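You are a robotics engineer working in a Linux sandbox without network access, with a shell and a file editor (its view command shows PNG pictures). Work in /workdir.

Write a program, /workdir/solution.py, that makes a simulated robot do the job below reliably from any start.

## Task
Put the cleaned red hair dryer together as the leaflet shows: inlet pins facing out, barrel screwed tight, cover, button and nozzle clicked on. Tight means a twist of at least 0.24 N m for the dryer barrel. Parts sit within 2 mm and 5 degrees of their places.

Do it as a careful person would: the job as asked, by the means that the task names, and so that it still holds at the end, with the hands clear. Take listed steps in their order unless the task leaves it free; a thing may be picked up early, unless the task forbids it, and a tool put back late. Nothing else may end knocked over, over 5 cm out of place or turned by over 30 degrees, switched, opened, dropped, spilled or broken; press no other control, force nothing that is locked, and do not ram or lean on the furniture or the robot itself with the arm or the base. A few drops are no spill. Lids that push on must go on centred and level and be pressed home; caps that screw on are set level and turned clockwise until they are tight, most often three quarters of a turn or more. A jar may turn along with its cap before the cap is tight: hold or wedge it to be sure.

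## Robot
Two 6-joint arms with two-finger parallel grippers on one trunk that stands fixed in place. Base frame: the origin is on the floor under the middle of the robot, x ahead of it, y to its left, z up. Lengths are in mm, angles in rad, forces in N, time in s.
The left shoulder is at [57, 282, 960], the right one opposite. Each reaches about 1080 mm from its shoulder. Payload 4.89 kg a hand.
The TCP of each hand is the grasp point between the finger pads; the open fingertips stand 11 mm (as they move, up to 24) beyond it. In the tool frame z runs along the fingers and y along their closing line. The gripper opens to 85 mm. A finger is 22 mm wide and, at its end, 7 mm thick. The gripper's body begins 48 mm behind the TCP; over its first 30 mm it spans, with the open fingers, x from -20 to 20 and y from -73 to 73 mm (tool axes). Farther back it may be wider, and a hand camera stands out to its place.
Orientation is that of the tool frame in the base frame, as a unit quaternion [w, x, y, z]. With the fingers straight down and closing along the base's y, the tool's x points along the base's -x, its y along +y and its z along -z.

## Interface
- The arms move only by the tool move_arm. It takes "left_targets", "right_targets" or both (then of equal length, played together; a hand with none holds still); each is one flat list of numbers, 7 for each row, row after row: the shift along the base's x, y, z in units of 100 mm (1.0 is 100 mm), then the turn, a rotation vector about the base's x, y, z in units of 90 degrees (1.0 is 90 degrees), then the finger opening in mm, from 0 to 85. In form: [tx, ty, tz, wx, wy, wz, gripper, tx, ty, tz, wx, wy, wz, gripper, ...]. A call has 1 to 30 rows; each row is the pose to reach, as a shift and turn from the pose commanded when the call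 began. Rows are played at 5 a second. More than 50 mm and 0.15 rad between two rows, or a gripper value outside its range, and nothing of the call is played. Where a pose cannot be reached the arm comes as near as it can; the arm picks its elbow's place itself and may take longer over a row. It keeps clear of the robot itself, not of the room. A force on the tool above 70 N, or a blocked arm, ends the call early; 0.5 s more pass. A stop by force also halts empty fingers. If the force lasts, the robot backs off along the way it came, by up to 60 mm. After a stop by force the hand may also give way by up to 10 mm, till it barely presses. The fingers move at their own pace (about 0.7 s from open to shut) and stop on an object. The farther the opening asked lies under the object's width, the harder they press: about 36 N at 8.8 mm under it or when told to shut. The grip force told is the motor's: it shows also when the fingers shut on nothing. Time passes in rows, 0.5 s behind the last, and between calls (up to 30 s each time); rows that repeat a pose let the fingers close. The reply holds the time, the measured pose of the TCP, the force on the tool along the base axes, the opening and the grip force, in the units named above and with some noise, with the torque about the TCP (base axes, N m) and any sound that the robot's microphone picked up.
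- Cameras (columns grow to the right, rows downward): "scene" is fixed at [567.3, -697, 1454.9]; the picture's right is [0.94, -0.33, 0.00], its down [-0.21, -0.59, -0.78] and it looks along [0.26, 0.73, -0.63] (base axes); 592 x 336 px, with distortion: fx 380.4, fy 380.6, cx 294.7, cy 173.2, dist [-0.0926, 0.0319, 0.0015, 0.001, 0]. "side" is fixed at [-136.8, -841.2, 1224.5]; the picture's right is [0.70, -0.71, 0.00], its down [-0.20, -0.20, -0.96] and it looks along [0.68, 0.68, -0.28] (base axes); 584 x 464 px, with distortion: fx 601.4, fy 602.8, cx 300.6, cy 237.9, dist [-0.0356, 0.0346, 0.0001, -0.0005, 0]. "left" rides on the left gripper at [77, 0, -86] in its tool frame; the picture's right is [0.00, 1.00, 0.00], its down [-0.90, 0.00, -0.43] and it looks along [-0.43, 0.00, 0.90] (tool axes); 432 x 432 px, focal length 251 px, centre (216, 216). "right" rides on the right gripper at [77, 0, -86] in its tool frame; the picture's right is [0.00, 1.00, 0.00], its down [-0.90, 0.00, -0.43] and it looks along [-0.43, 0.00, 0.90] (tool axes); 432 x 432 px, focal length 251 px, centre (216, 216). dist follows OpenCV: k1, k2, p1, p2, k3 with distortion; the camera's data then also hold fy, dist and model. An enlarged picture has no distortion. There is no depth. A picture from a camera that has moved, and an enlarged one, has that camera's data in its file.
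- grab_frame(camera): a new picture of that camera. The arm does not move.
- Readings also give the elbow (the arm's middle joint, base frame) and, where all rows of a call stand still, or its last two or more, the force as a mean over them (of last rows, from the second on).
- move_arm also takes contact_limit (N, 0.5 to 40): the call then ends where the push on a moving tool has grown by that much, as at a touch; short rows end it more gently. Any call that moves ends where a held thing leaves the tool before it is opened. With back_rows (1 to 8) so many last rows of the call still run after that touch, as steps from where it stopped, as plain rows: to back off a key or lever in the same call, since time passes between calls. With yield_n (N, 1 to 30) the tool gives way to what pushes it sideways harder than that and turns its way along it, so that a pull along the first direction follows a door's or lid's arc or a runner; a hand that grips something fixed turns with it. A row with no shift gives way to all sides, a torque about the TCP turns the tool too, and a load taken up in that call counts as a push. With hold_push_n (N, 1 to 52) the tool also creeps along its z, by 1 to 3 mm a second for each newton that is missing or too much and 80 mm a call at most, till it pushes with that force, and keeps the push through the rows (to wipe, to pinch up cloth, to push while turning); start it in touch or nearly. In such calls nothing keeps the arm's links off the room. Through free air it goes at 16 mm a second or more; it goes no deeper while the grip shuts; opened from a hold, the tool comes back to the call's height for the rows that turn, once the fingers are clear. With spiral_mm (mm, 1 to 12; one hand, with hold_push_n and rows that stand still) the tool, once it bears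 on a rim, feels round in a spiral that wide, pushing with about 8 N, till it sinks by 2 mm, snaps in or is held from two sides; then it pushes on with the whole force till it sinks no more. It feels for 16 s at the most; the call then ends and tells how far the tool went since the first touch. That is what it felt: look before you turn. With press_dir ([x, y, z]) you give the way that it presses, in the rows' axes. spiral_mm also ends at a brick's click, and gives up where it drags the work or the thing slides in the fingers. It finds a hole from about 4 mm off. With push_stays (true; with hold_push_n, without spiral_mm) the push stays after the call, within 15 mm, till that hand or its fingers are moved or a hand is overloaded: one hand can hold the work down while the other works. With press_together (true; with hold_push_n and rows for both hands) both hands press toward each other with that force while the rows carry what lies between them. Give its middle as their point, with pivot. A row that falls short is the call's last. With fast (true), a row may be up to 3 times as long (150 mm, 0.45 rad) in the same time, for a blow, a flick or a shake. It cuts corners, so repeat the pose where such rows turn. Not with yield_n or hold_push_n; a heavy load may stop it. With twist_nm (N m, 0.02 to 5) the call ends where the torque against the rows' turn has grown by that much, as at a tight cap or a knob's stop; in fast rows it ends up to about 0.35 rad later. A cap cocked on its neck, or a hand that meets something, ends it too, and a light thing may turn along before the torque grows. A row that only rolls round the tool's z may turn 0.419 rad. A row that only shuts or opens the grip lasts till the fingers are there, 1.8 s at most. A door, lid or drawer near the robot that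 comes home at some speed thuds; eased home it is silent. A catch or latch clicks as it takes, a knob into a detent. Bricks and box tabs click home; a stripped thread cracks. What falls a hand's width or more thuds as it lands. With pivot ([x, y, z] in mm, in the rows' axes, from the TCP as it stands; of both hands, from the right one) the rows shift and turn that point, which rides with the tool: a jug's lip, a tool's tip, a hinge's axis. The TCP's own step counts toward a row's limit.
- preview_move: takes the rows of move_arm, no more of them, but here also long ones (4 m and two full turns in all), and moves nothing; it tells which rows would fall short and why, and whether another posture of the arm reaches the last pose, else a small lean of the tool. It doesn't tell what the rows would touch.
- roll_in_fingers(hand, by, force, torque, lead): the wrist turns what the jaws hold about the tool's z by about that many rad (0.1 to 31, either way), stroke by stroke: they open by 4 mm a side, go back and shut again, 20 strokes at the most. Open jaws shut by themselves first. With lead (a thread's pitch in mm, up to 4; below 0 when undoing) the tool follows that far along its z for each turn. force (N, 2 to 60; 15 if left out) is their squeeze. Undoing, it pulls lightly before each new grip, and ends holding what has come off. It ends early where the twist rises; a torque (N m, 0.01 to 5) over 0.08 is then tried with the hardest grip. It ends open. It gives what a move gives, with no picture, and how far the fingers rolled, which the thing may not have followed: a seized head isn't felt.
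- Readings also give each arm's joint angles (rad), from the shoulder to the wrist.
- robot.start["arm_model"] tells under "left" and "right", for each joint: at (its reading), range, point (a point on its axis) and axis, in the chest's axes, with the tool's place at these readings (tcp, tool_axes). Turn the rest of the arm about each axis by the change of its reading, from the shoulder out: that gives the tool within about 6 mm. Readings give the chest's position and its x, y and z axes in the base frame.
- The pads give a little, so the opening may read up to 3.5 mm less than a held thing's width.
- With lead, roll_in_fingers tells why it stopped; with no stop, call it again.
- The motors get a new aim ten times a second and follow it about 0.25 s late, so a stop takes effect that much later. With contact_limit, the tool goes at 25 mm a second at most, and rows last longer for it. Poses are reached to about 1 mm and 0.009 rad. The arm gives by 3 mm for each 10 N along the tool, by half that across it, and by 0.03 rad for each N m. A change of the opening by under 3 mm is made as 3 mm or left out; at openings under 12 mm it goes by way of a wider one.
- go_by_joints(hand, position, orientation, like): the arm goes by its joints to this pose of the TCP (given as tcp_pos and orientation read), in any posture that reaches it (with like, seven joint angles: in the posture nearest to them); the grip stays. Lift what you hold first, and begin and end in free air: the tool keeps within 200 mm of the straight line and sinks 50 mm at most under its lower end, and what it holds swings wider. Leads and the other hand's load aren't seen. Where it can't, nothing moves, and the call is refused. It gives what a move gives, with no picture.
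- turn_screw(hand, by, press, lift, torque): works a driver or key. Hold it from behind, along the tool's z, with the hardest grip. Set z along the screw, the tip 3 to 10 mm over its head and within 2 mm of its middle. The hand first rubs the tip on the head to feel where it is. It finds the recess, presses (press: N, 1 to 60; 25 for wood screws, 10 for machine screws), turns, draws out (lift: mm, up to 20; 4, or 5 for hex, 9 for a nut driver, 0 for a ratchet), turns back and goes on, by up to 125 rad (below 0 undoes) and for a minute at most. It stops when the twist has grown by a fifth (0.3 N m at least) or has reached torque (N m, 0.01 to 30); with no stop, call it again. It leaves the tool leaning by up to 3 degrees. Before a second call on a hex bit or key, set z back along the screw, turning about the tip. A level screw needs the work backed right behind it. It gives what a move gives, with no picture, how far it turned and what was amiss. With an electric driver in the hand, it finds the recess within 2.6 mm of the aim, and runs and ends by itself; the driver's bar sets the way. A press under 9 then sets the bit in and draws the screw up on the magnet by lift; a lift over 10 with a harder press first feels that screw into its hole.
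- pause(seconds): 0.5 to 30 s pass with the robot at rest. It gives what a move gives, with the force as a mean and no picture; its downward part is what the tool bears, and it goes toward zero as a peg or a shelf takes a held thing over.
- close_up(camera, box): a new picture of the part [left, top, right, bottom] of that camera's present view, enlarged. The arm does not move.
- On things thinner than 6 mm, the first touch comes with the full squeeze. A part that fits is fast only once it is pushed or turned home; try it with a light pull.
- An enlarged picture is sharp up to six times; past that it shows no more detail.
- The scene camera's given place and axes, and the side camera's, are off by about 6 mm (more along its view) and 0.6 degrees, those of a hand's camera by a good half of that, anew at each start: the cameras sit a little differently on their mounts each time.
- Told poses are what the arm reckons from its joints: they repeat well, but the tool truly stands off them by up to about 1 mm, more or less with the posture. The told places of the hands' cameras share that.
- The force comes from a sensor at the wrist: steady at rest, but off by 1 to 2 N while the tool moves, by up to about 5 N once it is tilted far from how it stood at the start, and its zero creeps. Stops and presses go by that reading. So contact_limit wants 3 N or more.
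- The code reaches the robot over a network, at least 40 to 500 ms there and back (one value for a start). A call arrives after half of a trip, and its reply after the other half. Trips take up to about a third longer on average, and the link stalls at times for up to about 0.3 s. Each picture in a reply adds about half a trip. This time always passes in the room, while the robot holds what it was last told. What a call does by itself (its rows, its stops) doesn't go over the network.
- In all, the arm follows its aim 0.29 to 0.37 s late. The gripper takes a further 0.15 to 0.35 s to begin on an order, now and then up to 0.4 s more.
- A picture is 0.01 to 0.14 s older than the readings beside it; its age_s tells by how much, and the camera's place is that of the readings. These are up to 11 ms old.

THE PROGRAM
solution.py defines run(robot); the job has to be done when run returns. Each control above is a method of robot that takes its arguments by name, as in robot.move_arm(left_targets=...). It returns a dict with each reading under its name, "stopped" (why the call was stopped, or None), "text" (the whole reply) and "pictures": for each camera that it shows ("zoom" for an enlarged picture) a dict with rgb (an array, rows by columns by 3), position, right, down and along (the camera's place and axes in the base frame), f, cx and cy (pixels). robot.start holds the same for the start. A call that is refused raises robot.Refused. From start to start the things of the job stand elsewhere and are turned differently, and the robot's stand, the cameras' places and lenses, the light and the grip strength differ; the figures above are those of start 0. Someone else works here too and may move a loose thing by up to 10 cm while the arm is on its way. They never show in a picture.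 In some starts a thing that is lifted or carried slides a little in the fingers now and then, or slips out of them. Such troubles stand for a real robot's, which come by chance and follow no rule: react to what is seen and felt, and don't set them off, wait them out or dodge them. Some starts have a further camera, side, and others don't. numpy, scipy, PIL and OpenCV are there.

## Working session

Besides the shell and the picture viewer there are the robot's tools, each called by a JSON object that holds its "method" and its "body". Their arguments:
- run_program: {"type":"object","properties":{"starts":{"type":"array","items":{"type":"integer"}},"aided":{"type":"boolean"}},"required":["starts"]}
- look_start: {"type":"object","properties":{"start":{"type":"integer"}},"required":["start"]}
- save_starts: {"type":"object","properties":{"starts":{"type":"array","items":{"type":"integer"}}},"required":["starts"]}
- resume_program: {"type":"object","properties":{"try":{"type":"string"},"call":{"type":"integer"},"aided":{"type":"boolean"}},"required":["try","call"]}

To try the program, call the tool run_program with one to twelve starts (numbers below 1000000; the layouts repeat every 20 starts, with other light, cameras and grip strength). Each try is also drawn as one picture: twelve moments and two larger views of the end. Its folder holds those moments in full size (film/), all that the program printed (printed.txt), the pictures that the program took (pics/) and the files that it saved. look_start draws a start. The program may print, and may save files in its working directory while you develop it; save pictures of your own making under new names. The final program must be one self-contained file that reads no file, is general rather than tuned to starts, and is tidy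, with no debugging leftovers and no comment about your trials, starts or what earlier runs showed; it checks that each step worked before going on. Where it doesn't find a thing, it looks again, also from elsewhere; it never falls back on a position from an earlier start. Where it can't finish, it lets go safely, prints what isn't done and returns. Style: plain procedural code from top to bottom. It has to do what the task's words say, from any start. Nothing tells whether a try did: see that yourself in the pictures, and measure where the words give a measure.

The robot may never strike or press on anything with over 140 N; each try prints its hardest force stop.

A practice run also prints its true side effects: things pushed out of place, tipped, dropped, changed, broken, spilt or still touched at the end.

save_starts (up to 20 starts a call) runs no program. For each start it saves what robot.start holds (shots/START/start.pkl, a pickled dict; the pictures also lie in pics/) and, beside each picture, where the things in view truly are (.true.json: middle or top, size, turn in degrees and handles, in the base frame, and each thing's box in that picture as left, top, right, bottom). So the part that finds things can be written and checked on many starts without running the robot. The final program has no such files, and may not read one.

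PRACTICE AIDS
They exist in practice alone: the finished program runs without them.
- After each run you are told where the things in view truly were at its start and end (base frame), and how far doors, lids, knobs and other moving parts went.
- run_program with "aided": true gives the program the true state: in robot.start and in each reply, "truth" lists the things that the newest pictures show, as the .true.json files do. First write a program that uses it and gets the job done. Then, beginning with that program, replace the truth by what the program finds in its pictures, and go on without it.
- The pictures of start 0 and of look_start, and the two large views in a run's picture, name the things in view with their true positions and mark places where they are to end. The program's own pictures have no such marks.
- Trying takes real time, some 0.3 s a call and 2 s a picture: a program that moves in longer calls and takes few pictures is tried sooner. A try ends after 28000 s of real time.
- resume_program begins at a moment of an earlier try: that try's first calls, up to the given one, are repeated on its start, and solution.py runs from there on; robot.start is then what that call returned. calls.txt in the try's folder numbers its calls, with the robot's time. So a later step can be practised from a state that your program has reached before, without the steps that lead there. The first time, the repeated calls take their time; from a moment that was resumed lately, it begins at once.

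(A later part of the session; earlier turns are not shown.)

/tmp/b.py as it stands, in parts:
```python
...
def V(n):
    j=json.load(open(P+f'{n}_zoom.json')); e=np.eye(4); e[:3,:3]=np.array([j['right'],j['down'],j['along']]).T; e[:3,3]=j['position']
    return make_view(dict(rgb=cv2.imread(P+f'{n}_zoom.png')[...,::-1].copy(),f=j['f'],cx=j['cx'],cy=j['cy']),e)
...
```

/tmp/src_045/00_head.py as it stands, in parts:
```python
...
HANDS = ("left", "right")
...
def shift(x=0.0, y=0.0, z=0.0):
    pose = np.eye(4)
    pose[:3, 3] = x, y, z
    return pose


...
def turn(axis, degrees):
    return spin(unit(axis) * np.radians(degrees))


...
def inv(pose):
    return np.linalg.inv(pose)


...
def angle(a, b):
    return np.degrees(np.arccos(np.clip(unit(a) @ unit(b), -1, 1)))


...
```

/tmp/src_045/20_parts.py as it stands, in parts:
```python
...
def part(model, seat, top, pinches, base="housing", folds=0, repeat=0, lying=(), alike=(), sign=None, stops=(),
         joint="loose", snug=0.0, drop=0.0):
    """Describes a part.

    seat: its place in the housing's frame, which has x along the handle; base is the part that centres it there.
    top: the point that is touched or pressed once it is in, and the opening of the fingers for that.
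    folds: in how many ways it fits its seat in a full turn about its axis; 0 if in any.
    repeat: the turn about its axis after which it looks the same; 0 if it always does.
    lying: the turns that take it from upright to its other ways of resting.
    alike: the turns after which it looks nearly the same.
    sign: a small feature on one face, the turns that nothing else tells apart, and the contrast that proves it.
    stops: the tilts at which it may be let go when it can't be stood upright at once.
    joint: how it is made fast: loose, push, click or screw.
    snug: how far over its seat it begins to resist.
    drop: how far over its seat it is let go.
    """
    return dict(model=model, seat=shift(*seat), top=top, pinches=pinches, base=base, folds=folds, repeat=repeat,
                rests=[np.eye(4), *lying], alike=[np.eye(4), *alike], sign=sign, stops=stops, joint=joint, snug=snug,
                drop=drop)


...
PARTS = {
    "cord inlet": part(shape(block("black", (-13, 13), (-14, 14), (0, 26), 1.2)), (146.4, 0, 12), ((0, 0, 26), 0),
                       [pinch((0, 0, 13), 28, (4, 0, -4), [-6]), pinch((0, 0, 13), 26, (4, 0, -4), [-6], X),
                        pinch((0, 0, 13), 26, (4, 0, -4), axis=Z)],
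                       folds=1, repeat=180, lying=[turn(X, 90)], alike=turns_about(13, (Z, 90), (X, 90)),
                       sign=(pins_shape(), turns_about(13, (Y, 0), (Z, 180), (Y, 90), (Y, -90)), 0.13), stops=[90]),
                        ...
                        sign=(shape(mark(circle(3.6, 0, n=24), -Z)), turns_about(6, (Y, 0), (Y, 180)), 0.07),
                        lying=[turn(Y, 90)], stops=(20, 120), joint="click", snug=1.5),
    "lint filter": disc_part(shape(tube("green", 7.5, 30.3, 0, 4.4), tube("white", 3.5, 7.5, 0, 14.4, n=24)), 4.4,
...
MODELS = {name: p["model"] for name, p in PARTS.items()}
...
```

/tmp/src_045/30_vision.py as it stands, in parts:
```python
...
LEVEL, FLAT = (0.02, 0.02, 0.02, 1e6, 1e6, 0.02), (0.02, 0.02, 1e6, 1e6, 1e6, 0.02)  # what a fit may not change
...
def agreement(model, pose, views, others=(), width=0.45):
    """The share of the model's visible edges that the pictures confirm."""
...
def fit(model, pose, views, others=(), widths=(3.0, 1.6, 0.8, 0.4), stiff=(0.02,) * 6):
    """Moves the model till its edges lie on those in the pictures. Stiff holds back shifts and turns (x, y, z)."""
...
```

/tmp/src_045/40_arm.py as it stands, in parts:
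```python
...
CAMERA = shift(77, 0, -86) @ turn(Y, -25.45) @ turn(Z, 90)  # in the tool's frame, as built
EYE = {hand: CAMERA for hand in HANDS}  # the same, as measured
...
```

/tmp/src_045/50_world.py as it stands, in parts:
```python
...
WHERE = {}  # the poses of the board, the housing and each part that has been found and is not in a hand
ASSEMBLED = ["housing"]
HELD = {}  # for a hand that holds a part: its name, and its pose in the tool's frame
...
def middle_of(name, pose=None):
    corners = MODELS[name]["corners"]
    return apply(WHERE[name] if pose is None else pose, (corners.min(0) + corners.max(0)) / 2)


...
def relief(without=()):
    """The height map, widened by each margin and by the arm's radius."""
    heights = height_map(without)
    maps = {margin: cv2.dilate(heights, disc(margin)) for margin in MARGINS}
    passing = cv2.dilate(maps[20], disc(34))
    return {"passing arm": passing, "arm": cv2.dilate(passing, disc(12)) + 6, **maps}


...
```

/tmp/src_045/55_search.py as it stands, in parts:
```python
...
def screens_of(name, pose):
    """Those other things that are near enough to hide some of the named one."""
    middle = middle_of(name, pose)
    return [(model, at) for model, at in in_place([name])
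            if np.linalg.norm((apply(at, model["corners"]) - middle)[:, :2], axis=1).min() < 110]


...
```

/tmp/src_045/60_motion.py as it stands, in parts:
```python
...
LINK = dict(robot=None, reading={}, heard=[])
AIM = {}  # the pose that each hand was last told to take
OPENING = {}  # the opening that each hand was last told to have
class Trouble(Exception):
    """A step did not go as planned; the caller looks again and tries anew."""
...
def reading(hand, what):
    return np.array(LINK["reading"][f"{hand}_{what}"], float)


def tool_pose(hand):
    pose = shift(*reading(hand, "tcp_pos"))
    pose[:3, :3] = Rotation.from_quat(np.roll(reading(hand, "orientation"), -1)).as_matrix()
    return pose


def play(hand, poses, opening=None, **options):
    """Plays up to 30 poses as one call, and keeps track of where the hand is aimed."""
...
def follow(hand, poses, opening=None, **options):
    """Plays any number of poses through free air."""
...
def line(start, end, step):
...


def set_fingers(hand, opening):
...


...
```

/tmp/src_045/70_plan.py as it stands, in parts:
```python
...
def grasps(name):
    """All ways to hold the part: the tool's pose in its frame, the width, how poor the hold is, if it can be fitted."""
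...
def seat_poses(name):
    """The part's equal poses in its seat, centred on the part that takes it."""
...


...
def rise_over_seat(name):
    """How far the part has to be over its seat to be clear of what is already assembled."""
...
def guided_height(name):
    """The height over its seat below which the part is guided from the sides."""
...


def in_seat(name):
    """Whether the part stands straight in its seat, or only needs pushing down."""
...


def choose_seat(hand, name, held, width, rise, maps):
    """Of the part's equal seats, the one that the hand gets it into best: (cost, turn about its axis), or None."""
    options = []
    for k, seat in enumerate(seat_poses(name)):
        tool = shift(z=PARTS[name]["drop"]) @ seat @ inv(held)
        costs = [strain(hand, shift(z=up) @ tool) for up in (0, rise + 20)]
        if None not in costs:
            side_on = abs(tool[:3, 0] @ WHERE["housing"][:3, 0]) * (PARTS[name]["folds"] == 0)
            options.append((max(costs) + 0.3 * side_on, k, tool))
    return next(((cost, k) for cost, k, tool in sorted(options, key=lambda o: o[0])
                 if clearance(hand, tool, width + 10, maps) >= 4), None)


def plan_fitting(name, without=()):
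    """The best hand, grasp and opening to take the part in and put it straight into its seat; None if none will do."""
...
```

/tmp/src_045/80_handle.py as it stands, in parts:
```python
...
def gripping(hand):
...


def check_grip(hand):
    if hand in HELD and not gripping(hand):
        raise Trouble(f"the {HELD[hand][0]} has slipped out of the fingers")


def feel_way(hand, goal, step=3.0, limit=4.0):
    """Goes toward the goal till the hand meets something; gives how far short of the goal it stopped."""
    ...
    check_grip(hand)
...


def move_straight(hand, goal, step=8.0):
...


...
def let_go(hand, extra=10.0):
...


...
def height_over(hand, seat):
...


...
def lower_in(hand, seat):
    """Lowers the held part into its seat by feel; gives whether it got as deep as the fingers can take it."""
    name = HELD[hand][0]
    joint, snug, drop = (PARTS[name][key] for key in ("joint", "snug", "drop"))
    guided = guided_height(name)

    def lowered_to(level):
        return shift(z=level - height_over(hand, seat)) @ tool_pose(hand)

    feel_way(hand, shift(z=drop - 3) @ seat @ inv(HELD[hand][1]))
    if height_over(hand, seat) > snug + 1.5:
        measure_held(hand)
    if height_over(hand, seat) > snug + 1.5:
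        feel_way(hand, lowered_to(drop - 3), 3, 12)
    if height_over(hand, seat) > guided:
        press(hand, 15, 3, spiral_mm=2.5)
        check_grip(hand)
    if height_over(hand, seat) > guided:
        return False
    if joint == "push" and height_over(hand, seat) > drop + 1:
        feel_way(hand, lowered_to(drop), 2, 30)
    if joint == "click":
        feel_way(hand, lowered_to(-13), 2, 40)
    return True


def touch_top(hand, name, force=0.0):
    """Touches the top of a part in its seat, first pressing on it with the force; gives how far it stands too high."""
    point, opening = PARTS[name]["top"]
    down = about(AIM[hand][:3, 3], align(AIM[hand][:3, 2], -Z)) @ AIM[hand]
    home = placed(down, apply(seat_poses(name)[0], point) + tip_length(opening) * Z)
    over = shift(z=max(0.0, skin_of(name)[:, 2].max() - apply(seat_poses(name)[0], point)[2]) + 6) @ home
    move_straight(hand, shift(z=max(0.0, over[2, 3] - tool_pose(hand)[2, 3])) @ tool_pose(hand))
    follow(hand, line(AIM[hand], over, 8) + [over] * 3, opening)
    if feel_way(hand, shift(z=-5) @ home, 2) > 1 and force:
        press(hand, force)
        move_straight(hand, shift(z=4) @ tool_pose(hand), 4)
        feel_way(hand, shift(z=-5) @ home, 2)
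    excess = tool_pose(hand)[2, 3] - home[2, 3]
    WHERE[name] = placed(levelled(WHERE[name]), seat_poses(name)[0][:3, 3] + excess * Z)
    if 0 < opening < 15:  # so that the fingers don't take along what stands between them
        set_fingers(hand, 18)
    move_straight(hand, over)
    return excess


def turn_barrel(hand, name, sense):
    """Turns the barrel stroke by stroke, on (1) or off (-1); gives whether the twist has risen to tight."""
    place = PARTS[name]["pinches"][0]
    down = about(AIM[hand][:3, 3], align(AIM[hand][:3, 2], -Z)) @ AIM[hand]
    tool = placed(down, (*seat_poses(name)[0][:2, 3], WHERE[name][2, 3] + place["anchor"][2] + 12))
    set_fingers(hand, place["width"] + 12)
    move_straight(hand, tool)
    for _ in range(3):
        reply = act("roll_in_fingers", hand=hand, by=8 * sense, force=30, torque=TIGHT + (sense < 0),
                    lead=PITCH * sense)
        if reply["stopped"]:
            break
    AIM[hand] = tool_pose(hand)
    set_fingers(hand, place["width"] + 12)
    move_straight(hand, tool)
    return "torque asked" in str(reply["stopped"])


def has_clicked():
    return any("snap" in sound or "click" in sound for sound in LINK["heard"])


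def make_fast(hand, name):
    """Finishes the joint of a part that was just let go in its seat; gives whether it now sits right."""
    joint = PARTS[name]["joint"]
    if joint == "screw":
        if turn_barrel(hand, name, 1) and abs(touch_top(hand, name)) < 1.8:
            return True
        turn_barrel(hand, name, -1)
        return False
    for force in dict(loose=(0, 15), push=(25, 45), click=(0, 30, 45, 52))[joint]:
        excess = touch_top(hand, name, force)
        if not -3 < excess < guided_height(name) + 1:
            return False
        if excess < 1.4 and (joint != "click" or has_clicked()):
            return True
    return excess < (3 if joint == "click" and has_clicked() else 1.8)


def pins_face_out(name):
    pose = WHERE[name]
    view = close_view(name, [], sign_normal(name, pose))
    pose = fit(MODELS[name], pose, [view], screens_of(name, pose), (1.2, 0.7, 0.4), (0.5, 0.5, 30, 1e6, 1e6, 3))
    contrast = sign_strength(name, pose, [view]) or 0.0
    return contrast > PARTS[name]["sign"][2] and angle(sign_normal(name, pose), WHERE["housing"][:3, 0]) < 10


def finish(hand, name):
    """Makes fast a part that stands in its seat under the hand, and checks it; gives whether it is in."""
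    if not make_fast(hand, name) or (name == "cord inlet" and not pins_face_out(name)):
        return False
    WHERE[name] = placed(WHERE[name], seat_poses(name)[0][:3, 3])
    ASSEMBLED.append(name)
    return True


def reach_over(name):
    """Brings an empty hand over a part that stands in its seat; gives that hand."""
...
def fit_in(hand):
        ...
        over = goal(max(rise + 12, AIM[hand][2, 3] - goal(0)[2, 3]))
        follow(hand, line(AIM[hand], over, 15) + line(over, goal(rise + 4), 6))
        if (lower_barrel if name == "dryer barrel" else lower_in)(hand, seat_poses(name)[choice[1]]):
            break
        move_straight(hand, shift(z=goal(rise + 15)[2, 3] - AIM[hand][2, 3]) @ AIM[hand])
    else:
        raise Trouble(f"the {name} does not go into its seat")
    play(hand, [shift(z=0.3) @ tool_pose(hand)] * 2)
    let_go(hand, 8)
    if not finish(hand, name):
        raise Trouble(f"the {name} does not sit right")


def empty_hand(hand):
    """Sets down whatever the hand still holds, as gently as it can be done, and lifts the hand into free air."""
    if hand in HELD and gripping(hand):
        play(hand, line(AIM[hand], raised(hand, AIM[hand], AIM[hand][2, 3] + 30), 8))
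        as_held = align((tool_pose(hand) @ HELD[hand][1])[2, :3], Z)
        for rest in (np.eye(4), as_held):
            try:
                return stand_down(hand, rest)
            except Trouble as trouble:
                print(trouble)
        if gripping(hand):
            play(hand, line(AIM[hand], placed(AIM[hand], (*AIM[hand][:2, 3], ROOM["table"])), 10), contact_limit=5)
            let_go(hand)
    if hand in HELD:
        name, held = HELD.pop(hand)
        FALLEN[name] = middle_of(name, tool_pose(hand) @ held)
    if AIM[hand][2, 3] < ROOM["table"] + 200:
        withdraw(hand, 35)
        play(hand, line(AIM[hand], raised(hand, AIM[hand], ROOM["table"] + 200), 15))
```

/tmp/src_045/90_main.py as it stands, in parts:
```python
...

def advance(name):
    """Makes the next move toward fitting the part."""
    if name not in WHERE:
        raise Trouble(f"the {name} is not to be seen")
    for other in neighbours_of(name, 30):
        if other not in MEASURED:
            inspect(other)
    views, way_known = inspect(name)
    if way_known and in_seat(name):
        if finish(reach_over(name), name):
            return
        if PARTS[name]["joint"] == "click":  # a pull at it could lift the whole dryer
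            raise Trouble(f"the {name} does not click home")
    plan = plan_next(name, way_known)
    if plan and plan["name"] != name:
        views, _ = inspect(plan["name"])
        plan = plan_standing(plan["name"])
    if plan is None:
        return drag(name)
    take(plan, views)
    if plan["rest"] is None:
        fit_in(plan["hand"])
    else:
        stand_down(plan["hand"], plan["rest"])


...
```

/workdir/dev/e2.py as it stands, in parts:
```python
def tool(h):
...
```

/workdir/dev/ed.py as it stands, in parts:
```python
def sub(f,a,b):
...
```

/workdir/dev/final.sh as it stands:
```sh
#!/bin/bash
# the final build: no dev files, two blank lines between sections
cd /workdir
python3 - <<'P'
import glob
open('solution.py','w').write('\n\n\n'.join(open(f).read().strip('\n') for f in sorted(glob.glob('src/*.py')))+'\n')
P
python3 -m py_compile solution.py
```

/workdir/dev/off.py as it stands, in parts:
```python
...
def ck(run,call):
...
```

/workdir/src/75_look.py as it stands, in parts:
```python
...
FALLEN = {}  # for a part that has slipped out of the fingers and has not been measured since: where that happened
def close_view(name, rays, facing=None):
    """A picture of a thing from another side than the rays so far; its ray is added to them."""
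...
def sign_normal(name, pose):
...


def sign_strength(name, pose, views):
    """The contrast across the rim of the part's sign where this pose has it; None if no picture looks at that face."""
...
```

View /workdir/pics/m.png

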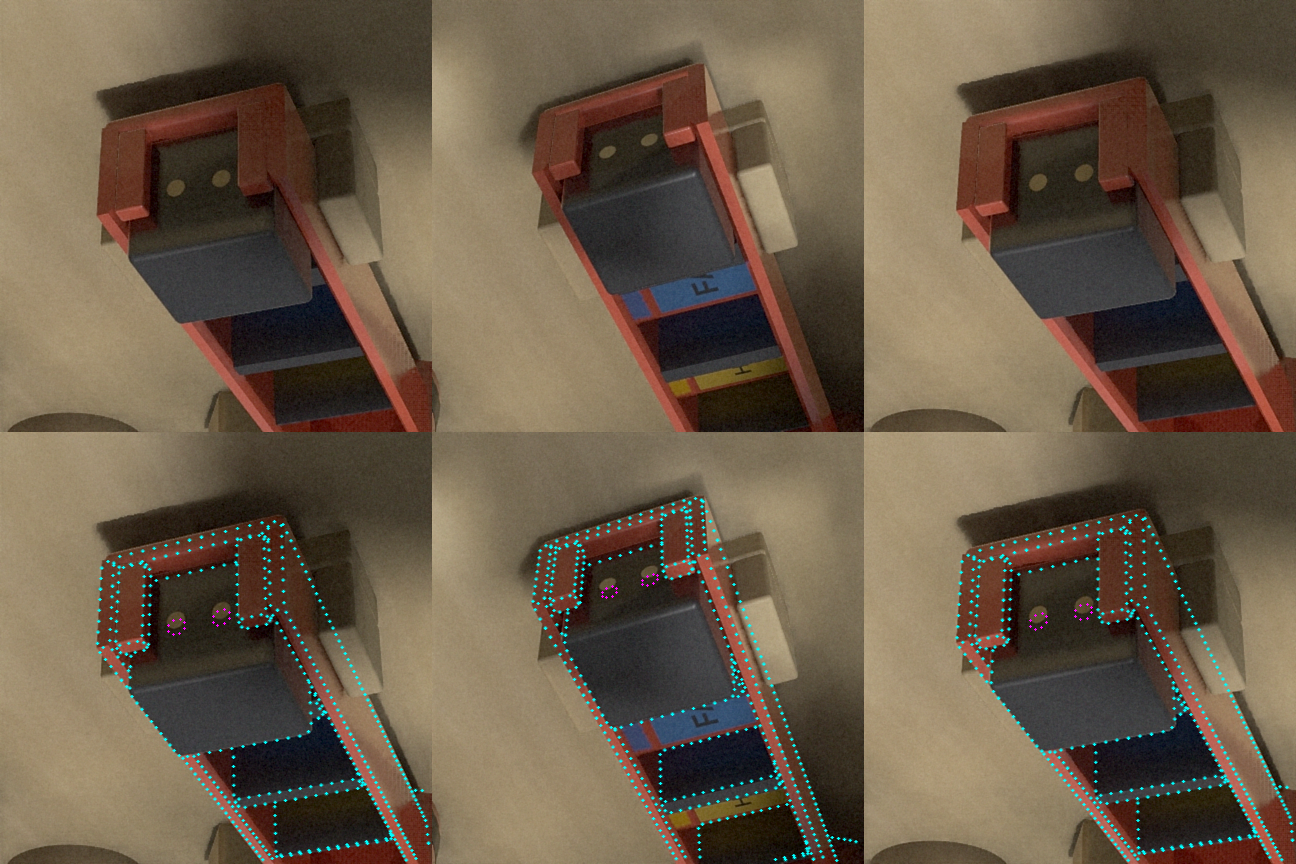

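```bash
cd /workdir && python3 - <<'P'
exec(open('dev/ed.py').read())
f='src/20_parts.py'
sub(f,'joint="loose", snug=0.0, drop=0.0):','joint="loose", snug=0.0, drop=0.0, release=8.0):')
sub(f,'''    drop: how far over its seat it is let go.
''','''    drop: how far over its seat it is let go.
    release: how much wider the fingers have room to open there.
''')
sub(f,'                drop=drop)','                drop=drop, release=release)')
sub(f,'joint="click", snug=1.5),','joint="click", snug=1.5, release=4.5),')
f='src/80_handle.py'
sub(f,'    let_go(hand, 8)\n','    let_go(hand, PARTS[name]["release"])\n')
sub(f,'''def check_grip(hand):
''','''def caught_hold(hand):
    """Whether fingers that should be empty have closed on something."""
    return hand not in HELD and gripping(hand) and reading(hand, "grip_force") > 10


def check_grip(hand):
''')
sub(f,'''    move_straight(hand, shift(z=max(0.0, over[2, 3] - tool_pose(hand)[2, 3])) @ tool_pose(hand))
    follow(hand, line(AIM[hand], over, 8) + [over] * 3, opening)
    if feel_way(hand, shift(z=-5) @ home, 2) > 1 and force:
''','''    for _ in range(3):
        move_straight(hand, shift(z=max(0.0, over[2, 3] - tool_pose(hand)[2, 3])) @ tool_pose(hand))
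        follow(hand, line(AIM[hand], over, 8) + [over] * 3, opening)
        touched = feel_way(hand, shift(z=-5) @ home, 2) > 1
        if not caught_hold(hand):
            break
        set_fingers(hand, float(reading(hand, "width")) + 4.5)  # the part rose with the hand, and is down again
    else:
        raise Trouble(f"the {name} keeps coming up with the fingers")
    if touched and force:
''')
sub(f,'''    pose = WHERE[name]
    view = close_view(name, [], sign_normal(name, pose))
    pose = fit(MODELS[name], pose, [view], screens_of(name, pose), (1.2, 0.7, 0.4), (0.5, 0.5, 30, 1e6, 1e6, 3))
    contrast = sign_strength(name, pose, [view]) or 0.0
    return contrast > PARTS[name]["sign"][2] and angle(sign_normal(name, pose), WHERE["housing"][:3, 0]) < 10
''','''    """Looks for the inlet's pins in the handle's end, from up to three sides."""
    noted, rays = WHERE[name], []
    for _ in range(3):
        view = close_view(name, rays, sign_normal(name, noted))
        pose = fit(MODELS[name], noted, [view], screens_of(name, noted), (1.2, 0.7, 0.4), (0.5, 0.5, 30, 1e6, 1e6, 3))
        contrast = max(sign_strength(name, shift(z=up) @ pose, [view]) or 0.0 for up in (-1, 0, 1))
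        if contrast > PARTS[name]["sign"][2] and angle(sign_normal(name, pose), WHERE["housing"][:3, 0]) < 10:
            return True
    return False
''')
sub(f,'''        FALLEN[name] = middle_of(name, tool_pose(hand) @ held)
''','''        FALLEN[name] = middle_of(name, tool_pose(hand) @ held)
    if caught_hold(hand):
        play(hand, line(AIM[hand], shift(z=-25) @ AIM[hand], 3), contact_limit=4)
        set_fingers(hand, float(reading(hand, "width")) + 4.5)
''')
P
cat >> /tmp/b.py <<'P'
print('--- robustness')
for n in ('100','833','848'):
    v=V(n); H0=shift(790,175,752)@turn(Z,-90)
    c=[fit(MODELS['housing'],shift(x,y,0)@H0,[v],(),(3,2,1,0.5),FLAT[:5]+(1e3,)) for x in (-3,0,3) for y in (-3,0,3)]
    H=max(c,key=lambda p:agreement(MODELS['housing'],p,[v])); out=[]
    rng=np.random.default_rng(0)
    for k in range(14):
        WHERE.clear(); WHERE['housing']=shift(*rng.normal(0,(1,1,.5)))@H
        p0=shift(*rng.normal(0,(.5,.5,.5)))@WHERE['housing']@PARTS[name]['seat']; WHERE[name]=p0
        p=fit(MODELS[name],p0,[v],screens_of(name,p0),(1.2,0.7,0.4),(0.5,0.5,30,1e6,1e6,3))
        s=[sign_strength(name,shift(z=u)@p,[v]) for u in (-1,0,1)]
        out.append((s[1] and round(s[1],2),round(max(x or 0 for x in s),2)))
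    print(n,out)
    WHERE['housing']=H; p=H@PARTS[name]['seat']
    print('  blank', [round(sign_strength(name,shift(z=u)@p,[v]) or -1,3) for u in (5,6,7,8,-6,-7)])
P
python3 /tmp/b.py | sed -n '/robustness/,$p'
cat > /tmp/res.py <<'P'
def run(robot):
    LINK.update(robot=robot, reading=dict(robot.start))
    for hand in HANDS:
        AIM[hand] = tool_pose(hand); EYE[hand] = CAMERA
    OPENING.update(left=85.0, right=0.0)
    WHERE["housing"] = shift(790.4, 175.5, 752) @ turn(Z, -90)
    for n in list(PARTS)[:4]:
        WHERE[n] = WHERE["housing"] @ PARTS[n]["seat"]; ASSEMBLED.append(n)
    WHERE["cool button"] = WHERE["housing"] @ PARTS["cool button"]["seat"]
    LINK["heard"].append("click")
    global act
    inner = act
    def act(control, **a):
        r = inner(control, **a)
        print(control, r["right_tcp_pos"], r["right_width"], r["right_grip_force"], r["right_ft_force"], (r["stopped"] or "")[:40], r.get("heard"))
        return r
    print("finish", finish("right", "cool button"))
    empty_hand("right")
P
dev/mk.sh src/*.py /tmp/res.py
```

```text
--- robustness
100 [(0.35, 0.54), (0.34, 0.49), (0.33, 0.45), (0.35, 0.51), (0.34, 0.49), (0.35, 0.51), (0.3, 0.68), (0.3, 0.66), (0.34, 0.54), (0.34, 0.49), (0.33, 0.33), (0.34, 0.55), (0.31, 0.68), (0.34, 0.47)]
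  blank [0.067, 0.1, 0.091, 0.058, 0.09, 0.077]
833 [(0.29, 0.48), (0.17, 0.25), (0.18, 0.21), (0.14, 0.25), (0.16, 0.25), (0.14, 0.25), (0.31, 0.56), (0.25, 0.25), (0.15, 0.16), (0.14, 0.26), (0.29, 0.48), (0.19, 0.27), (0.3, 0.53), (0.18, 0.24)]
  blank [0.054, 0.061, 0.057, 0.053, 0.105, 0.113]
848 [(0.35, 0.56), (0.34, 0.48), (0.32, 0.46), (0.35, 0.51), (0.35, 0.35), (0.35, 0.51), (0.35, 0.71), (0.34, 0.7), (0.35, 0.55), (0.35, 0.49), (0.34, 0.62), (0.35, 0.58), (0.34, 0.7), (0.34, 0.47)]
  blank [0.057, 0.059, 0.077, 0.054, -1, -1]
```

{"method": "resume_program", "body": {"try": "046_start368", "call": 898}}

```text
start 368: the program crashed; ended at 1509 s after 12 calls; force stops 0; side effects: td button is still touched; picture: runs/048_start368/film.png
truly, at the start (base frame, mm): lint filter middle [700.0, 162.0, 747.0], turned 11.0 degrees; hair guard middle [772.0, 456.0, 757.0], turned 153.0 degrees; fan wheel middle [899.0, 457.0, 762.0], turned 80.0 degrees; dryer motor middle [945.0, 300.0, 770.0], turned -168.0 degrees; heater coil middle [864.0, 237.0, 785.0], turned -161.0 degrees; heat sleeve middle [885.0, 161.0, 787.0], turned 160.0 degrees; front grille middle [929.0, -37.0, 762.0], turned 106.0 degrees; heat switch middle [914.0, -271.0, 758.0], turned -23.0 degrees; fan switch middle [857.0, -102.0, 770.0], turned 32.0 degrees; cord inlet middle [833.0, -165.0, 765.0], turned 136.0 degrees; dryer barrel middle [913.0, 80.0, 803.0], turned -90.0 degrees; dryer nozzle middle [689.0, -139.0, 773.0], turned -95.0 degrees; handle cover middle [842.0, -262.0, 757.0], turned -68.0 degrees; cool button middle [926.0, -132.0, 758.0], turned -156.0 degrees; dryer housing middle [790.0, 111.0, 781.0], turned -90.0 degrees; dryer board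 middle [845.0, 125.0, 759.0], turned -90.0 degrees
truly, at the end (base frame, mm): lint filter middle [700.0, 162.0, 747.0], turned 11.0 degrees; hair guard middle [772.0, 456.0, 757.0], turned 153.0 degrees; fan wheel middle [899.0, 456.0, 762.0], turned 80.0 degrees; dryer motor middle [945.0, 299.0, 770.0], turned -168.0 degrees; heater coil middle [864.0, 236.0, 785.0], turned -161.0 degrees; heat sleeve middle [885.0, 160.0, 787.0], turned 160.0 degrees; front grille middle [929.0, -38.0, 762.0], turned 106.0 degrees; heat switch middle [788.0, 96.0, 794.0], turned 91.0 degrees; fan switch middle [789.0, 64.0, 796.0], turned 90.0 degrees; cord inlet middle [789.0, 29.0, 793.0], turned -89.0 degrees; dryer barrel middle [913.0, 79.0, 803.0], turned -90.0 degrees; dryer nozzle middle [689.0, -139.0, 773.0], turned -95.0 degrees; handle cover middle [788.0, 75.0, 805.0], turned -89.0 degrees; cool button middle [787.0, 120.0, 810.0], turned -149.0 degrees; dryer housing middle [789.0, 112.0, 791.0], turned -90.0 degrees; dryer board middle [845.0, 125.0, 759.0], turned -90.0 degrees
move_arm [790.4, 119.4, 836.8] 13.7 41.6 [0.1, 6.6, 0.5]  None
move_arm [790.4, 119.3, 836.9] 13.7 41.8 [-0.1, 6.6, 0.2]  None
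move_arm [790.2, 119.3, 836.9] 13.7 42.4 [-0.1, 6.1, 0.2] stopped in row 3 (right hand): the force None
move_arm [790.2, 119.4, 836.9] 17.9 0.0 [-0.7, 0.1, 0.2]  None
move_arm [790.4, 117.1, 837.0] 17.9 1.2 [-0.9, 2.8, 0.9]  None
move_arm [789.9, 119.2, 837.3] 13.3 42.2 [-0.9, 8.4, 1.9]  None
move_arm [790.0, 119.2, 837.4] 13.3 42.0 [-1.6, 5.1, 0.3] stopped in row 4 (right hand): the force None
move_arm [790.0, 119.4, 837.4] 17.6 0.1 [-0.4, 0.3, 0.2]  None
move_arm [791.0, 117.6, 837.5] 17.9 1.3 [-0.8, 2.5, 1.3]  None
move_arm [791.1, 117.6, 839.8] 0.0 31.5 [-1.5, 2.4, 6.8]  None
move_arm [791.1, 117.5, 840.0] 0.0 31.6 [-1.2, 1.3, 1.8] stopped in row 3 (right hand): the force None
move_arm [791.0, 117.5, 840.0] 0.0 31.4 [-0.3, 0.9, 1.3] stopped in row 1 (right hand): the held  None
Traceback (most recent call last):
  File "solution.py", line 2184, in run
    print("finish", finish("right", "cool button"))
                    ~~~~~~^^^^^^^^^^^^^^^^^^^^^^^^
  File "solution.py", line 1977, in finish
    if not make_fast(hand, name) or (name == "cord inlet" and not pins_face_out(name)):
           ~~~~~~~~~^^^^^^^^^^^^
  File "solution.py", line 1955, in make_fast
    excess = touch_top(hand, name, force)
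  File "solution.py", line 1920, in touch_top
    move_straight(hand, over)
    ~~~~~~~~~~~~~^^^^^^^^^^^^
  File "solution.py", line 1723, in move_straight
    follow(hand, line(AIM[hand], goal, step))
    ~~~~~~^^^^^^^^^^^^^^^^^^^^^^^^^^^^^^^^^^^
  File "solution.py", line 1149, in follow
    raise Trouble(f"the {hand} arm was stopped: {reply['stopped']}")
<run_path>.Trouble: the right arm was stopped: stopped in row 1 (right hand): the held thing left the tool; the commanded pose is now the measured one
```

```bash
cd /workdir && dev/final.sh && awk 'length>120' solution.py | wc -l
```

```text
0
```

```bash
cd /workdir && python3 - <<'P'
exec(open('dev/ed.py').read())
f='src/80_handle.py'
sub(f,'''        set_fingers(hand, float(reading(hand, "width")) + 4.5)  # the part rose with the hand, and is down again
''','''        set_fingers(hand, float(reading(hand, "width")) + 4.5)  # the part has come up with the hand
        over = shift(z=12) @ over
''')
sub(f,'''        if not -3 < excess < guided_height(name) + 1:
            return False
        if excess < 1.4 and (joint != "click" or has_clicked()):
            return True
    return excess < (3 if joint == "click" and has_clicked() else 1.8)
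''','''        clicked = joint == "click" and has_clicked()  # then it is the whole dryer that stands too high in its nest
        if not -3 < excess < (20 if clicked else guided_height(name) + 1):
            return False
        if excess < 1.4 and (joint != "click" or clicked):
            return True
    return excess < (3 if clicked else 1.8)
''')
P
sed -i 's/clicked = joint == "click" and has_clicked()  # then it is the whole dryer that stands too high in its nest/clicked = joint == "click" and has_clicked()  # if such a part is high, the whole dryer is high in its nest/' src/80_handle.py
dev/mk.sh src/*.py /tmp/res.py
```

```text
(no output)
```

{"method": "resume_program", "body": {"try": "046_start368", "call": 898}}

```text
start 368: the program ran to its end; ended at 1538 s after 31 calls; force stops 0; side effects: none; picture: runs/049_start368/film.png
truly, at the start (base frame, mm): lint filter middle [700.0, 162.0, 747.0], turned 11.0 degrees; hair guard middle [772.0, 456.0, 757.0], turned 153.0 degrees; fan wheel middle [899.0, 457.0, 762.0], turned 80.0 degrees; dryer motor middle [945.0, 300.0, 770.0], turned -168.0 degrees; heater coil middle [864.0, 237.0, 785.0], turned -161.0 degrees; heat sleeve middle [885.0, 161.0, 787.0], turned 160.0 degrees; front grille middle [929.0, -37.0, 762.0], turned 106.0 degrees; heat switch middle [914.0, -271.0, 758.0], turned -23.0 degrees; fan switch middle [857.0, -102.0, 770.0], turned 32.0 degrees; cord inlet middle [833.0, -165.0, 765.0], turned 136.0 degrees; dryer barrel middle [913.0, 80.0, 803.0], turned -90.0 degrees; dryer nozzle middle [689.0, -139.0, 773.0], turned -95.0 degrees; handle cover middle [842.0, -262.0, 757.0], turned -68.0 degrees; cool button middle [926.0, -132.0, 758.0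], turned -156.0 degrees; dryer housing middle [790.0, 111.0, 781.0], turned -90.0 degrees; dryer board middle [845.0, 125.0, 759.0], turned -90.0 degrees
truly, at the end (base frame, mm): lint filter middle [700.0, 162.0, 747.0], turned 11.0 degrees; hair guard middle [772.0, 456.0, 757.0], turned 153.0 degrees; fan wheel middle [899.0, 457.0, 762.0], turned 80.0 degrees; dryer motor middle [945.0, 300.0, 770.0], turned -168.0 degrees; heater coil middle [864.0, 237.0, 785.0], turned -161.0 degrees; heat sleeve middle [885.0, 161.0, 787.0], turned 160.0 degrees; front grille middle [929.0, -37.0, 762.0], turned 106.0 degrees; heat switch middle [790.0, 96.0, 794.0], turned 92.0 degrees; fan switch middle [790.0, 65.0, 797.0], turned 91.0 degrees; cord inlet middle [791.0, 29.0, 794.0], turned -89.0 degrees; dryer barrel middle [913.0, 80.0, 803.0], turned -90.0 degrees; dryer nozzle middle [689.0, -139.0, 773.0], turned -95.0 degrees; handle cover middle [790.0, 75.0, 805.0], turned -89.0 degrees; cool button middle [789.0, 121.0, 809.0], turned -148.0 degrees; dryer housing middle [790.0, 113.0, 791.0], turned -89.0 degrees; dryer board middle [845.0, 125.0, 759.0], turned -90.0 degrees
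move_arm [790.4, 119.4, 836.8] 13.7 41.6 [0.1, 6.6, 0.5]  None
move_arm [790.4, 119.3, 836.9] 13.7 41.8 [-0.1, 6.6, 0.2]  None
move_arm [790.2, 119.3, 836.9] 13.7 42.4 [-0.1, 6.1, 0.2] stopped in row 3 (right hand): the force None
move_arm [790.2, 119.4, 836.9] 17.9 0.0 [-0.7, 0.1, 0.2]  None
move_arm [790.7, 116.2, 848.1] 17.9 0.1 [-0.5, 0.4, 0.0]  None
move_arm [790.0, 119.0, 848.5] 0.0 33.8 [-0.8, 0.6, 0.3]  None
move_arm [790.5, 119.1, 840.4] 0.0 33.8 [-0.4, 0.5, 1.5] stopped in row 7 (right hand): the force None
move_arm [790.6, 119.2, 848.0] 0.0 33.4 [-0.3, 0.2, -0.1]  None
move_arm [790.4, 119.4, 848.2] 0.0 33.9 [-0.4, 0.5, -0.1]  None
move_arm [790.2, 119.2, 846.5] 0.0 34.0 [-0.1, 0.4, 0.1]  None
move_arm [789.9, 119.0, 840.2] 0.0 33.8 [-0.8, 0.2, 1.6] stopped in row 5 (right hand): the force None
move_arm [790.0, 119.4, 839.2] 0.0 32.0 [-5.2, -2.7, 28.8]  None
move_arm [790.1, 119.5, 839.1] 0.0 31.5 [-4.3, -2.1, 23.8]  None
move_arm [790.5, 119.5, 839.6] 0.0 32.2 [-1.3, -0.2, 3.1] stopped in row 3 (right hand): the force None
move_arm [790.2, 118.1, 845.3] 0.0 34.1 [-0.2, 0.7, 0.2]  None
move_arm [790.1, 118.1, 845.2] 0.0 33.7 [-0.3, 0.7, 0.0]  None
move_arm [790.0, 118.1, 845.2] 0.0 33.7 [-0.3, 0.7, 0.1]  None
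move_arm [790.5, 118.6, 840.1] 0.0 33.4 [-0.4, 0.3, 1.4] stopped in row 5 (right hand): the force None
move_arm [790.7, 118.6, 838.5] 0.0 31.6 [-7.8, -4.2, 43.7]  None
move_arm [790.8, 118.6, 838.3] 0.0 31.8 [-4.1, -2.1, 37.7]  None
move_arm [791.0, 118.8, 838.9] 0.0 31.2 [-1.3, 0.3, 3.3] stopped in row 3 (right hand): the force None
move_arm [789.1, 119.4, 844.4] 0.0 34.3 [-0.2, 0.9, 0.4]  None
move_arm [788.5, 118.7, 843.2] 0.0 33.6 [-0.6, 0.2, 0.5]  None
move_arm [789.7, 119.0, 843.7] 0.0 34.4 [-1.0, 0.3, 0.0]  None
move_arm [790.1, 119.4, 839.1] 0.0 33.6 [-0.7, 0.4, 1.5] stopped in row 5 (right hand): the force None
move_arm [790.5, 119.4, 838.2] 0.0 32.4 [-9.1, -5.6, 50.8]  None
move_arm [790.6, 119.3, 838.3] 0.0 31.7 [-6.2, -3.6, 45.6]  None
move_arm [790.8, 119.5, 839.0] 0.0 34.0 [-0.7, -1.6, 3.6] stopped in row 4 (right hand): the force None
move_arm [789.5, 120.4, 843.2] 0.0 33.6 [-0.8, 0.7, 0.2]  None
finish False
move_arm [788.9, 119.9, 875.7] 0.0 33.9 [-0.7, 0.3, -0.3]  None
move_arm [770.4, 106.6, 940.8] 0.0 34.2 [-0.5, 0.7, 0.1]  None
```

```bash
cd /workdir && dev/final.sh && awk 'length>120' solution.py | wc -l
```

```text
0
```

```bash
cd /workdir && cp /tmp/src_045/20_parts.py src/20_parts.py && python3 - <<'P'
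exec(open('dev/ed.py').read())
f='src/80_handle.py'
sub(f,'    let_go(hand, PARTS[name]["release"])\n','    let_go(hand, 8)\n')
sub(f,'''def has_clicked():
    return any("snap" in sound or "click" in sound for sound in LINK["heard"])
''','''def has_clicked(name):
    return PARTS[name]["joint"] == "click" and any("snap" in sound or "click" in sound for sound in LINK["heard"])
''')
sub(f,'''        clicked = joint == "click" and has_clicked()  # if such a part is high, the whole dryer is high in its nest
''','''        clicked = has_clicked(name)  # if such a part stands high, the whole dryer does in its nest
''')
sub(f,'''    ASSEMBLED.append(name)
    return True
''','''    ASSEMBLED.append(name)
    LINK["heard"].clear()
    return True
''')
f='src/90_main.py'
sub(f,'''def advance(name):
    """Makes the next move toward fitting the part."""
''','''def finish_in_place(name):
    """Makes fast a part that was left in its seat; gives whether it is in."""
    done = finish(reach_over(name), name)
    if not done and PARTS[name]["joint"] == "click":  # a pull at it could lift the whole dryer
        raise Trouble(f"the {name} does not click home")
    return done


def advance(name):
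    """Makes the next move toward fitting the part."""
    if has_clicked(name):
        WHERE[name] = shift(z=12) @ seat_poses(name)[0]  # its true height is found by touch
        finish_in_place(name)
        return
''')
sub(f,'''    if way_known and in_seat(name):
        if finish(reach_over(name), name):
            return
        if PARTS[name]["joint"] == "click":  # a pull at it could lift the whole dryer
            raise Trouble(f"the {name} does not click home")
''','''    if way_known and in_seat(name) and finish_in_place(name):
        return
''')
f='src/70_plan.py'
sub(f,'''            side_on = abs(tool[:3, 0] @ WHERE["housing"][:3, 0]) * (PARTS[name]["folds"] == 0)
            options.append((max(costs) + 0.3 * side_on, k, tool))
''','''            along = tool[:3, 0] @ WHERE["housing"][:3, 0]
            if name == "cool button":  # between the switch and the body, the fingers only have room across the handle
                options.append((max(costs) + 8 * (1 - along), k, tool))
            else:
                options.append((max(costs) + 0.3 * abs(along) * (PARTS[name]["folds"] == 0), k, tool))
''')
P
grep -n "def strain" -A14 src/*.py; grep -n "has_clicked" src/*.py; diff -r /tmp/src_045 src
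cat > /tmp/c.py <<'P'
exec(open('/workdir/dev/off.py').read())
import re
for run in sorted(glob.glob('/workdir/runs/04[123]_start*')):
    L=open(run+'/log.txt').read().split('\n')
    c=[int(l.split()[0]) for l in L if '== cool button' in l]
    if not c: continue
    old=[l.split()[5] for l in L if 'take cool button' in l]
    ck(run.split('/')[-1],c[-1]); name='cool button'
    if name not in WHERE: continue
    p=plan_fitting(name); out=[]
    g=next(g for g in grasps(name) if g['fitting'])
    for hand in HANDS:
        ch=choose_seat(hand,name,inv(g['pose']),14,rise_over_seat(name),relief([name,*ASSEMBLED]))
        if ch:
            t=seat_poses(name)[ch[1]]@g['pose']; out.append((hand,round(ch[0],2),round(angle(t[:3,0],WHERE['housing'][:3,0]))))
    print(run[-12:],c,round(WHERE['housing'][1,3]),old,p and (p['hand'],round(p['cost'],1)),out)
P
python3 /tmp/c.py
```

```text
src/70_plan.py:38:def strain(hand, tool):
src/70_plan.py-39-    """A small cost for poses near the ends of the arm's reach or its wrist's roll; None if out of reach."""
src/70_plan.py-40-    arm = posture(hand, tool)
src/70_plan.py-41-    return arm and abs(arm["roll"]) / 250 + max(0, arm["span"] - 770) / 40
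src/70_plan.py-42-
src/70_plan.py-43-
src/70_plan.py-44-def doubt(tool):
src/70_plan.py-45-    """A cost for a grasp that is much like one that has failed; infinite if two have."""
src/70_plan.py-46-    count = sum(np.linalg.norm(pose[:3, 3] - tool[:3, 3]) < 12 and np.linalg.norm(rotvec_between(pose, tool)) < 0.3
src/70_plan.py-47-                for pose in FAILED)
src/70_plan.py-48-    return 3 * count if count < 2 else np.inf
src/70_plan.py-49-
src/70_plan.py-50-
src/70_plan.py-51-def best_opening(hand, tool, width, maps):
src/70_plan.py-52-    """The opening that leaves most room on the way in to a grasp, and that room; 0 if there is none."""
src/80_handle.py:253:def has_clicked(name):
src/80_handle.py:267:        clicked = has_clicked(name)  # if such a part stands high, the whole dryer does in its nest
src/90_main.py:52:    if has_clicked(name):
diff -r /tmp/src_045/70_plan.py src/70_plan.py
103,104c103,107
<             side_on = abs(tool[:3, 0] @ WHERE["housing"][:3, 0]) * (PARTS[name]["folds"] == 0)
<             options.append((max(costs) + 0.3 * side_on, k, tool))
---
>             along = tool[:3, 0] @ WHERE["housing"][:3, 0]
>             if name == "cool button":  # between the switch and the body, the fingers only have room across the handle
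>                 options.append((max(costs) + 8 * (1 - along), k, tool))
>             else:
>                 options.append((max(costs) + 0.3 * abs(along) * (PARTS[name]["folds"] == 0), k, tool))
diff -r /tmp/src_045/80_handle.py src/80_handle.py
13a14,18
> def caught_hold(hand):
>     """Whether fingers that should be empty have closed on something."""
>     return hand not in HELD and gripping(hand) and reading(hand, "grip_force") > 10
> 
> 
208,210c213,223
<     move_straight(hand, shift(z=max(0.0, over[2, 3] - tool_pose(hand)[2, 3])) @ tool_pose(hand))
<     follow(hand, line(AIM[hand], over, 8) + [over] * 3, opening)
<     if feel_way(hand, shift(z=-5) @ home, 2) > 1 and force:
---
>     for _ in range(3):
>         move_straight(hand, shift(z=max(0.0, over[2, 3] - tool_pose(hand)[2, 3])) @ tool_pose(hand))
>         follow(hand, line(AIM[hand], over, 8) + [over] * 3, opening)
>         touched = feel_way(hand, shift(z=-5) @ home, 2) > 1
>         if not caught_hold(hand):
>             break
>         set_fingers(hand, float(reading(hand, "width")) + 4.5)  # the part has come up with the hand
>         over = shift(z=12) @ over
>     else:
>         raise Trouble(f"the {name} keeps coming up with the fingers")
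>     if touched and force:
240,241c253,254
< def has_clicked():
<     return any("snap" in sound or "click" in sound for sound in LINK["heard"])
---
> def has_clicked(name):
>     return PARTS[name]["joint"] == "click" and any("snap" in sound or "click" in sound for sound in LINK["heard"])
254c267,268
<         if not -3 < excess < guided_height(name) + 1:
---
>         clicked = has_clicked(name)  # if such a part stands high, the whole dryer does in its nest
>         if not -3 < excess < (20 if clicked else guided_height(name) + 1):
256c270
<         if excess < 1.4 and (joint != "click" or has_clicked()):
---
>         if excess < 1.4 and (joint != "click" or clicked):
258c272
<     return excess < (3 if joint == "click" and has_clicked() else 1.8)
---
>     return excess < (3 if clicked else 1.8)
262,266c276,284
<     pose = WHERE[name]
<     view = close_view(name, [], sign_normal(name, pose))
<     pose = fit(MODELS[name], pose, [view], screens_of(name, pose), (1.2, 0.7, 0.4), (0.5, 0.5, 30, 1e6, 1e6, 3))
<     contrast = sign_strength(name, pose, [view]) or 0.0
<     return contrast > PARTS[name]["sign"][2] and angle(sign_normal(name, pose), WHERE["housing"][:3, 0]) < 10
---
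>     """Looks for the inlet's pins in the handle's end, from up to three sides."""
>     noted, rays = WHERE[name], []
>     for _ in range(3):
>         view = close_view(name, rays, sign_normal(name, noted))
>         pose = fit(MODELS[name], noted, [view], screens_of(name, noted), (1.2, 0.7, 0.4), (0.5, 0.5, 30, 1e6, 1e6, 3))
>         contrast = max(sign_strength(name, shift(z=up) @ pose, [view]) or 0.0 for up in (-1, 0, 1))
>         if contrast > PARTS[name]["sign"][2] and angle(sign_normal(name, pose), WHERE["housing"][:3, 0]) < 10:
>             return True
>     return False
274a293
>     LINK["heard"].clear()
354a374,376
>     if caught_hold(hand):
>         play(hand, line(AIM[hand], shift(z=-25) @ AIM[hand], 3), contact_limit=4)
>         set_fingers(hand, float(reading(hand, "width")) + 4.5)
diff -r /tmp/src_045/90_main.py src/90_main.py
41a42,49
> def finish_in_place(name):
>     """Makes fast a part that was left in its seat; gives whether it is in."""
>     done = finish(reach_over(name), name)
>     if not done and PARTS[name]["joint"] == "click":  # a pull at it could lift the whole dryer
>         raise Trouble(f"the {name} does not click home")
>     return done
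> 
> 
43a52,55
>     if has_clicked(name):
>         WHERE[name] = shift(z=12) @ seat_poses(name)[0]  # its true height is found by touch
>         finish_in_place(name)
>         return
50,54c62,63
<     if way_known and in_seat(name):
<         if finish(reach_over(name), name):
<             return
<         if PARTS[name]["joint"] == "click":  # a pull at it could lift the whole dryer
<             raise Trouble(f"the {name} does not click home")
---
>     if way_known and in_seat(name) and finish_in_place(name):
>         return
041_start338 [172] 174 ['right'] ('left', np.float64(0.4)) [('left', np.float64(0.41), 0), ('right', np.float64(1.18), 0)]
041_start340 [160] 174 ['right'] ('right', np.float64(1.2)) [('left', np.float64(0.41), 0), ('right', np.float64(1.15), 0)]
041_start341 [182] 125 ['right'] ('right', np.float64(0.5)) [('left', np.float64(0.42), 0), ('right', np.float64(0.48), 0)]
041_start342 [152] 74 ['right'] ('right', np.float64(0.3)) [('left', np.float64(0.44), 0), ('right', np.float64(0.27), 0)]
041_start343 [158] 74 ['right'] ('right', np.float64(0.3)) [('left', np.float64(0.44), 0), ('right', np.float64(0.27), 0)]
041_start344 [213, 261, 283] 126 ['left', 'right', 'left'] ('right', np.float64(1.2)) [('left', np.float64(0.42), 0), ('right', np.float64(0.5), 0)]
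041_start345 [197] 124 ['right'] ('right', np.float64(0.7)) [('left', np.float64(0.42), 0), ('right', np.float64(0.47), 0)]
041_start346 [196] 74 ['right'] ('right', np.float64(0.3)) [('left', np.float64(0.44), 0), ('right', np.float64(0.27), 0)]
042_start347 [198, 249, 268, 317, 364, 412, 459, 481] 75 ['right', 'left', 'right', 'left', 'left', 'left', 'left', 'left'] ('right', np.float64(0.4)) [('left', np.float64(0.44), 0), ('right', np.float64(0.27), 0)]
042_start348 [156, 175] 174 ['right', 'left'] ('left', np.float64(0.4)) [('left', np.float64(0.41), 0), ('right', np.float64(1.19), 0)]
042_start349 [178, 197] 75 ['right', 'left'] ('right', np.float64(0.3)) [('left', np.float64(0.44), 0), ('right', np.float64(0.27), 0)]
042_start350 [160, 208, 226, 249] 175 ['right', 'right', 'right', 'left'] ('left', np.float64(0.4)) [('left', np.float64(0.41), 0), ('right', np.float64(1.18), 0)]
042_start351 [186] 175 ['right'] ('right', np.float64(1.2)) [('left', np.float64(0.41), 0), ('right', np.float64(1.19), 0)]
042_start352 [222] 176 ['right'] ('right', np.float64(1.2)) [('left', np.float64(0.41), 0), ('right', np.float64(1.2), 0)]
042_start353 [239] 74 ['right'] ('right', np.float64(0.3)) [('left', np.float64(0.44), 0), ('right', np.float64(0.27), 0)]
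042_start354 [154] 175 ['right'] ('right', np.float64(1.2)) [('left', np.float64(0.41), 0), ('right', np.float64(1.19), 0)]
043_start355 [298] 76 ['right'] ('right', np.float64(0.3)) [('left', np.float64(0.44), 0), ('right', np.float64(0.27), 0)]
043_start356 [170] 175 ['right'] ('right', np.float64(1.2)) [('left', np.float64(0.41), 0), ('right', np.float64(1.21), 0)]
043_start364 [208, 230] 126 ['right', 'left'] ('left', np.float64(0.6)) [('left', np.float64(0.42), 0), ('right', np.float64(0.5), 0)]
043_start367 [194, 213] 74 ['right', 'left'] ('right', np.float64(0.3)) [('left', np.float64(0.44), 0), ('right', np.float64(0.27), 0)]
043_start384 [212, 234] 125 ['right', 'left'] ('left', np.float64(0.4)) [('left', np.float64(0.42), 0), ('right', np.float64(0.5), 0)]
043_start404 [270, 292] 123 ['right', 'left'] ('left', np.float64(0.4)) [('left', np.float64(0.42), 0), ('right', np.float64(0.45), 0)]
043_start407 [153, 175] 75 ['right', 'left'] ('right', np.float64(0.3)) [('left', np.float64(0.44), 0), ('right', np.float64(0.27), 0)]
```

```bash
cd /workdir && python3 - <<'P'
exec(open('dev/ed.py').read())
sub('src/80_handle.py','''    if height_over(hand, seat) > guided:
        return False
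''','''    if height_over(hand, seat) > guided and not has_clicked(name):
        return False
''')
P
echo "RESUME=('/workdir/runs/042_start354/ck154.pkl.gz',154); UNTIL='cool button'" > /tmp/res.py; dev/mk.sh src/*.py dev/log.py /tmp/res.py
```

```text
(no output)
```

{"method": "resume_program", "body": {"try": "042_start354", "call": 154}}

```text
start 354: the program ran to its end; ended at 376 s after 28 calls; force stops 0; side effects: none; picture: runs/050_start354/film.png
truly, at the start (base frame, mm): lint filter middle [740.0, 308.0, 759.0], turned 35.0 degrees; hair guard middle [784.0, 528.0, 745.0], turned -23.0 degrees; fan wheel middle [934.0, 509.0, 750.0], turned 36.0 degrees; dryer motor middle [928.0, 383.0, 770.0], turned 31.0 degrees; heater coil middle [894.0, 280.0, 785.0], turned 113.0 degrees; heat sleeve middle [927.0, 162.0, 787.0], turned -17.0 degrees; front grille middle [905.0, -12.0, 762.0], turned -90.0 degrees; heat switch middle [872.0, -257.0, 758.0], turned 154.0 degrees; fan switch middle [685.0, -91.0, 758.0], turned 75.0 degrees; cord inlet middle [761.0, -249.0, 753.0], turned 43.0 degrees; dryer barrel middle [688.0, 91.0, 777.0], turned 45.0 degrees; dryer nozzle middle [977.0, -219.0, 779.0], turned 103.0 degrees; handle cover middle [792.0, -43.0, 761.0], turned -162.0 degrees; cool button middle [828.0, -194.0, 758.0], turned -178.0 degrees; dryer housing middle [790.0, 111.0, 781.0], turned -90.0 degrees; dryer board middle [845.0, 125.0, 759.0], turned -90.0 degrees
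truly, at the end (base frame, mm): lint filter middle [740.0, 308.0, 759.0], turned 35.0 degrees; hair guard middle [784.0, 528.0, 745.0], turned -23.0 degrees; fan wheel middle [934.0, 509.0, 750.0], turned 36.0 degrees; dryer motor middle [928.0, 383.0, 770.0], turned 31.0 degrees; heater coil middle [894.0, 280.0, 785.0], turned 113.0 degrees; heat sleeve middle [927.0, 162.0, 787.0], turned -17.0 degrees; front grille middle [905.0, -12.0, 762.0], turned -90.0 degrees; heat switch middle [790.0, 95.0, 782.0], turned -90.0 degrees; fan switch middle [791.0, 63.0, 782.0], turned 90.0 degrees; cord inlet middle [791.0, 29.0, 777.0], turned -90.0 degrees; dryer barrel middle [690.0, 97.0, 776.0], turned 69.0 degrees; dryer nozzle middle [977.0, -219.0, 779.0], turned 103.0 degrees; handle cover middle [790.0, 73.0, 792.0], turned -90.0 degrees; cool button middle [790.0, 118.0, 800.0], turned -96.0 degrees
```

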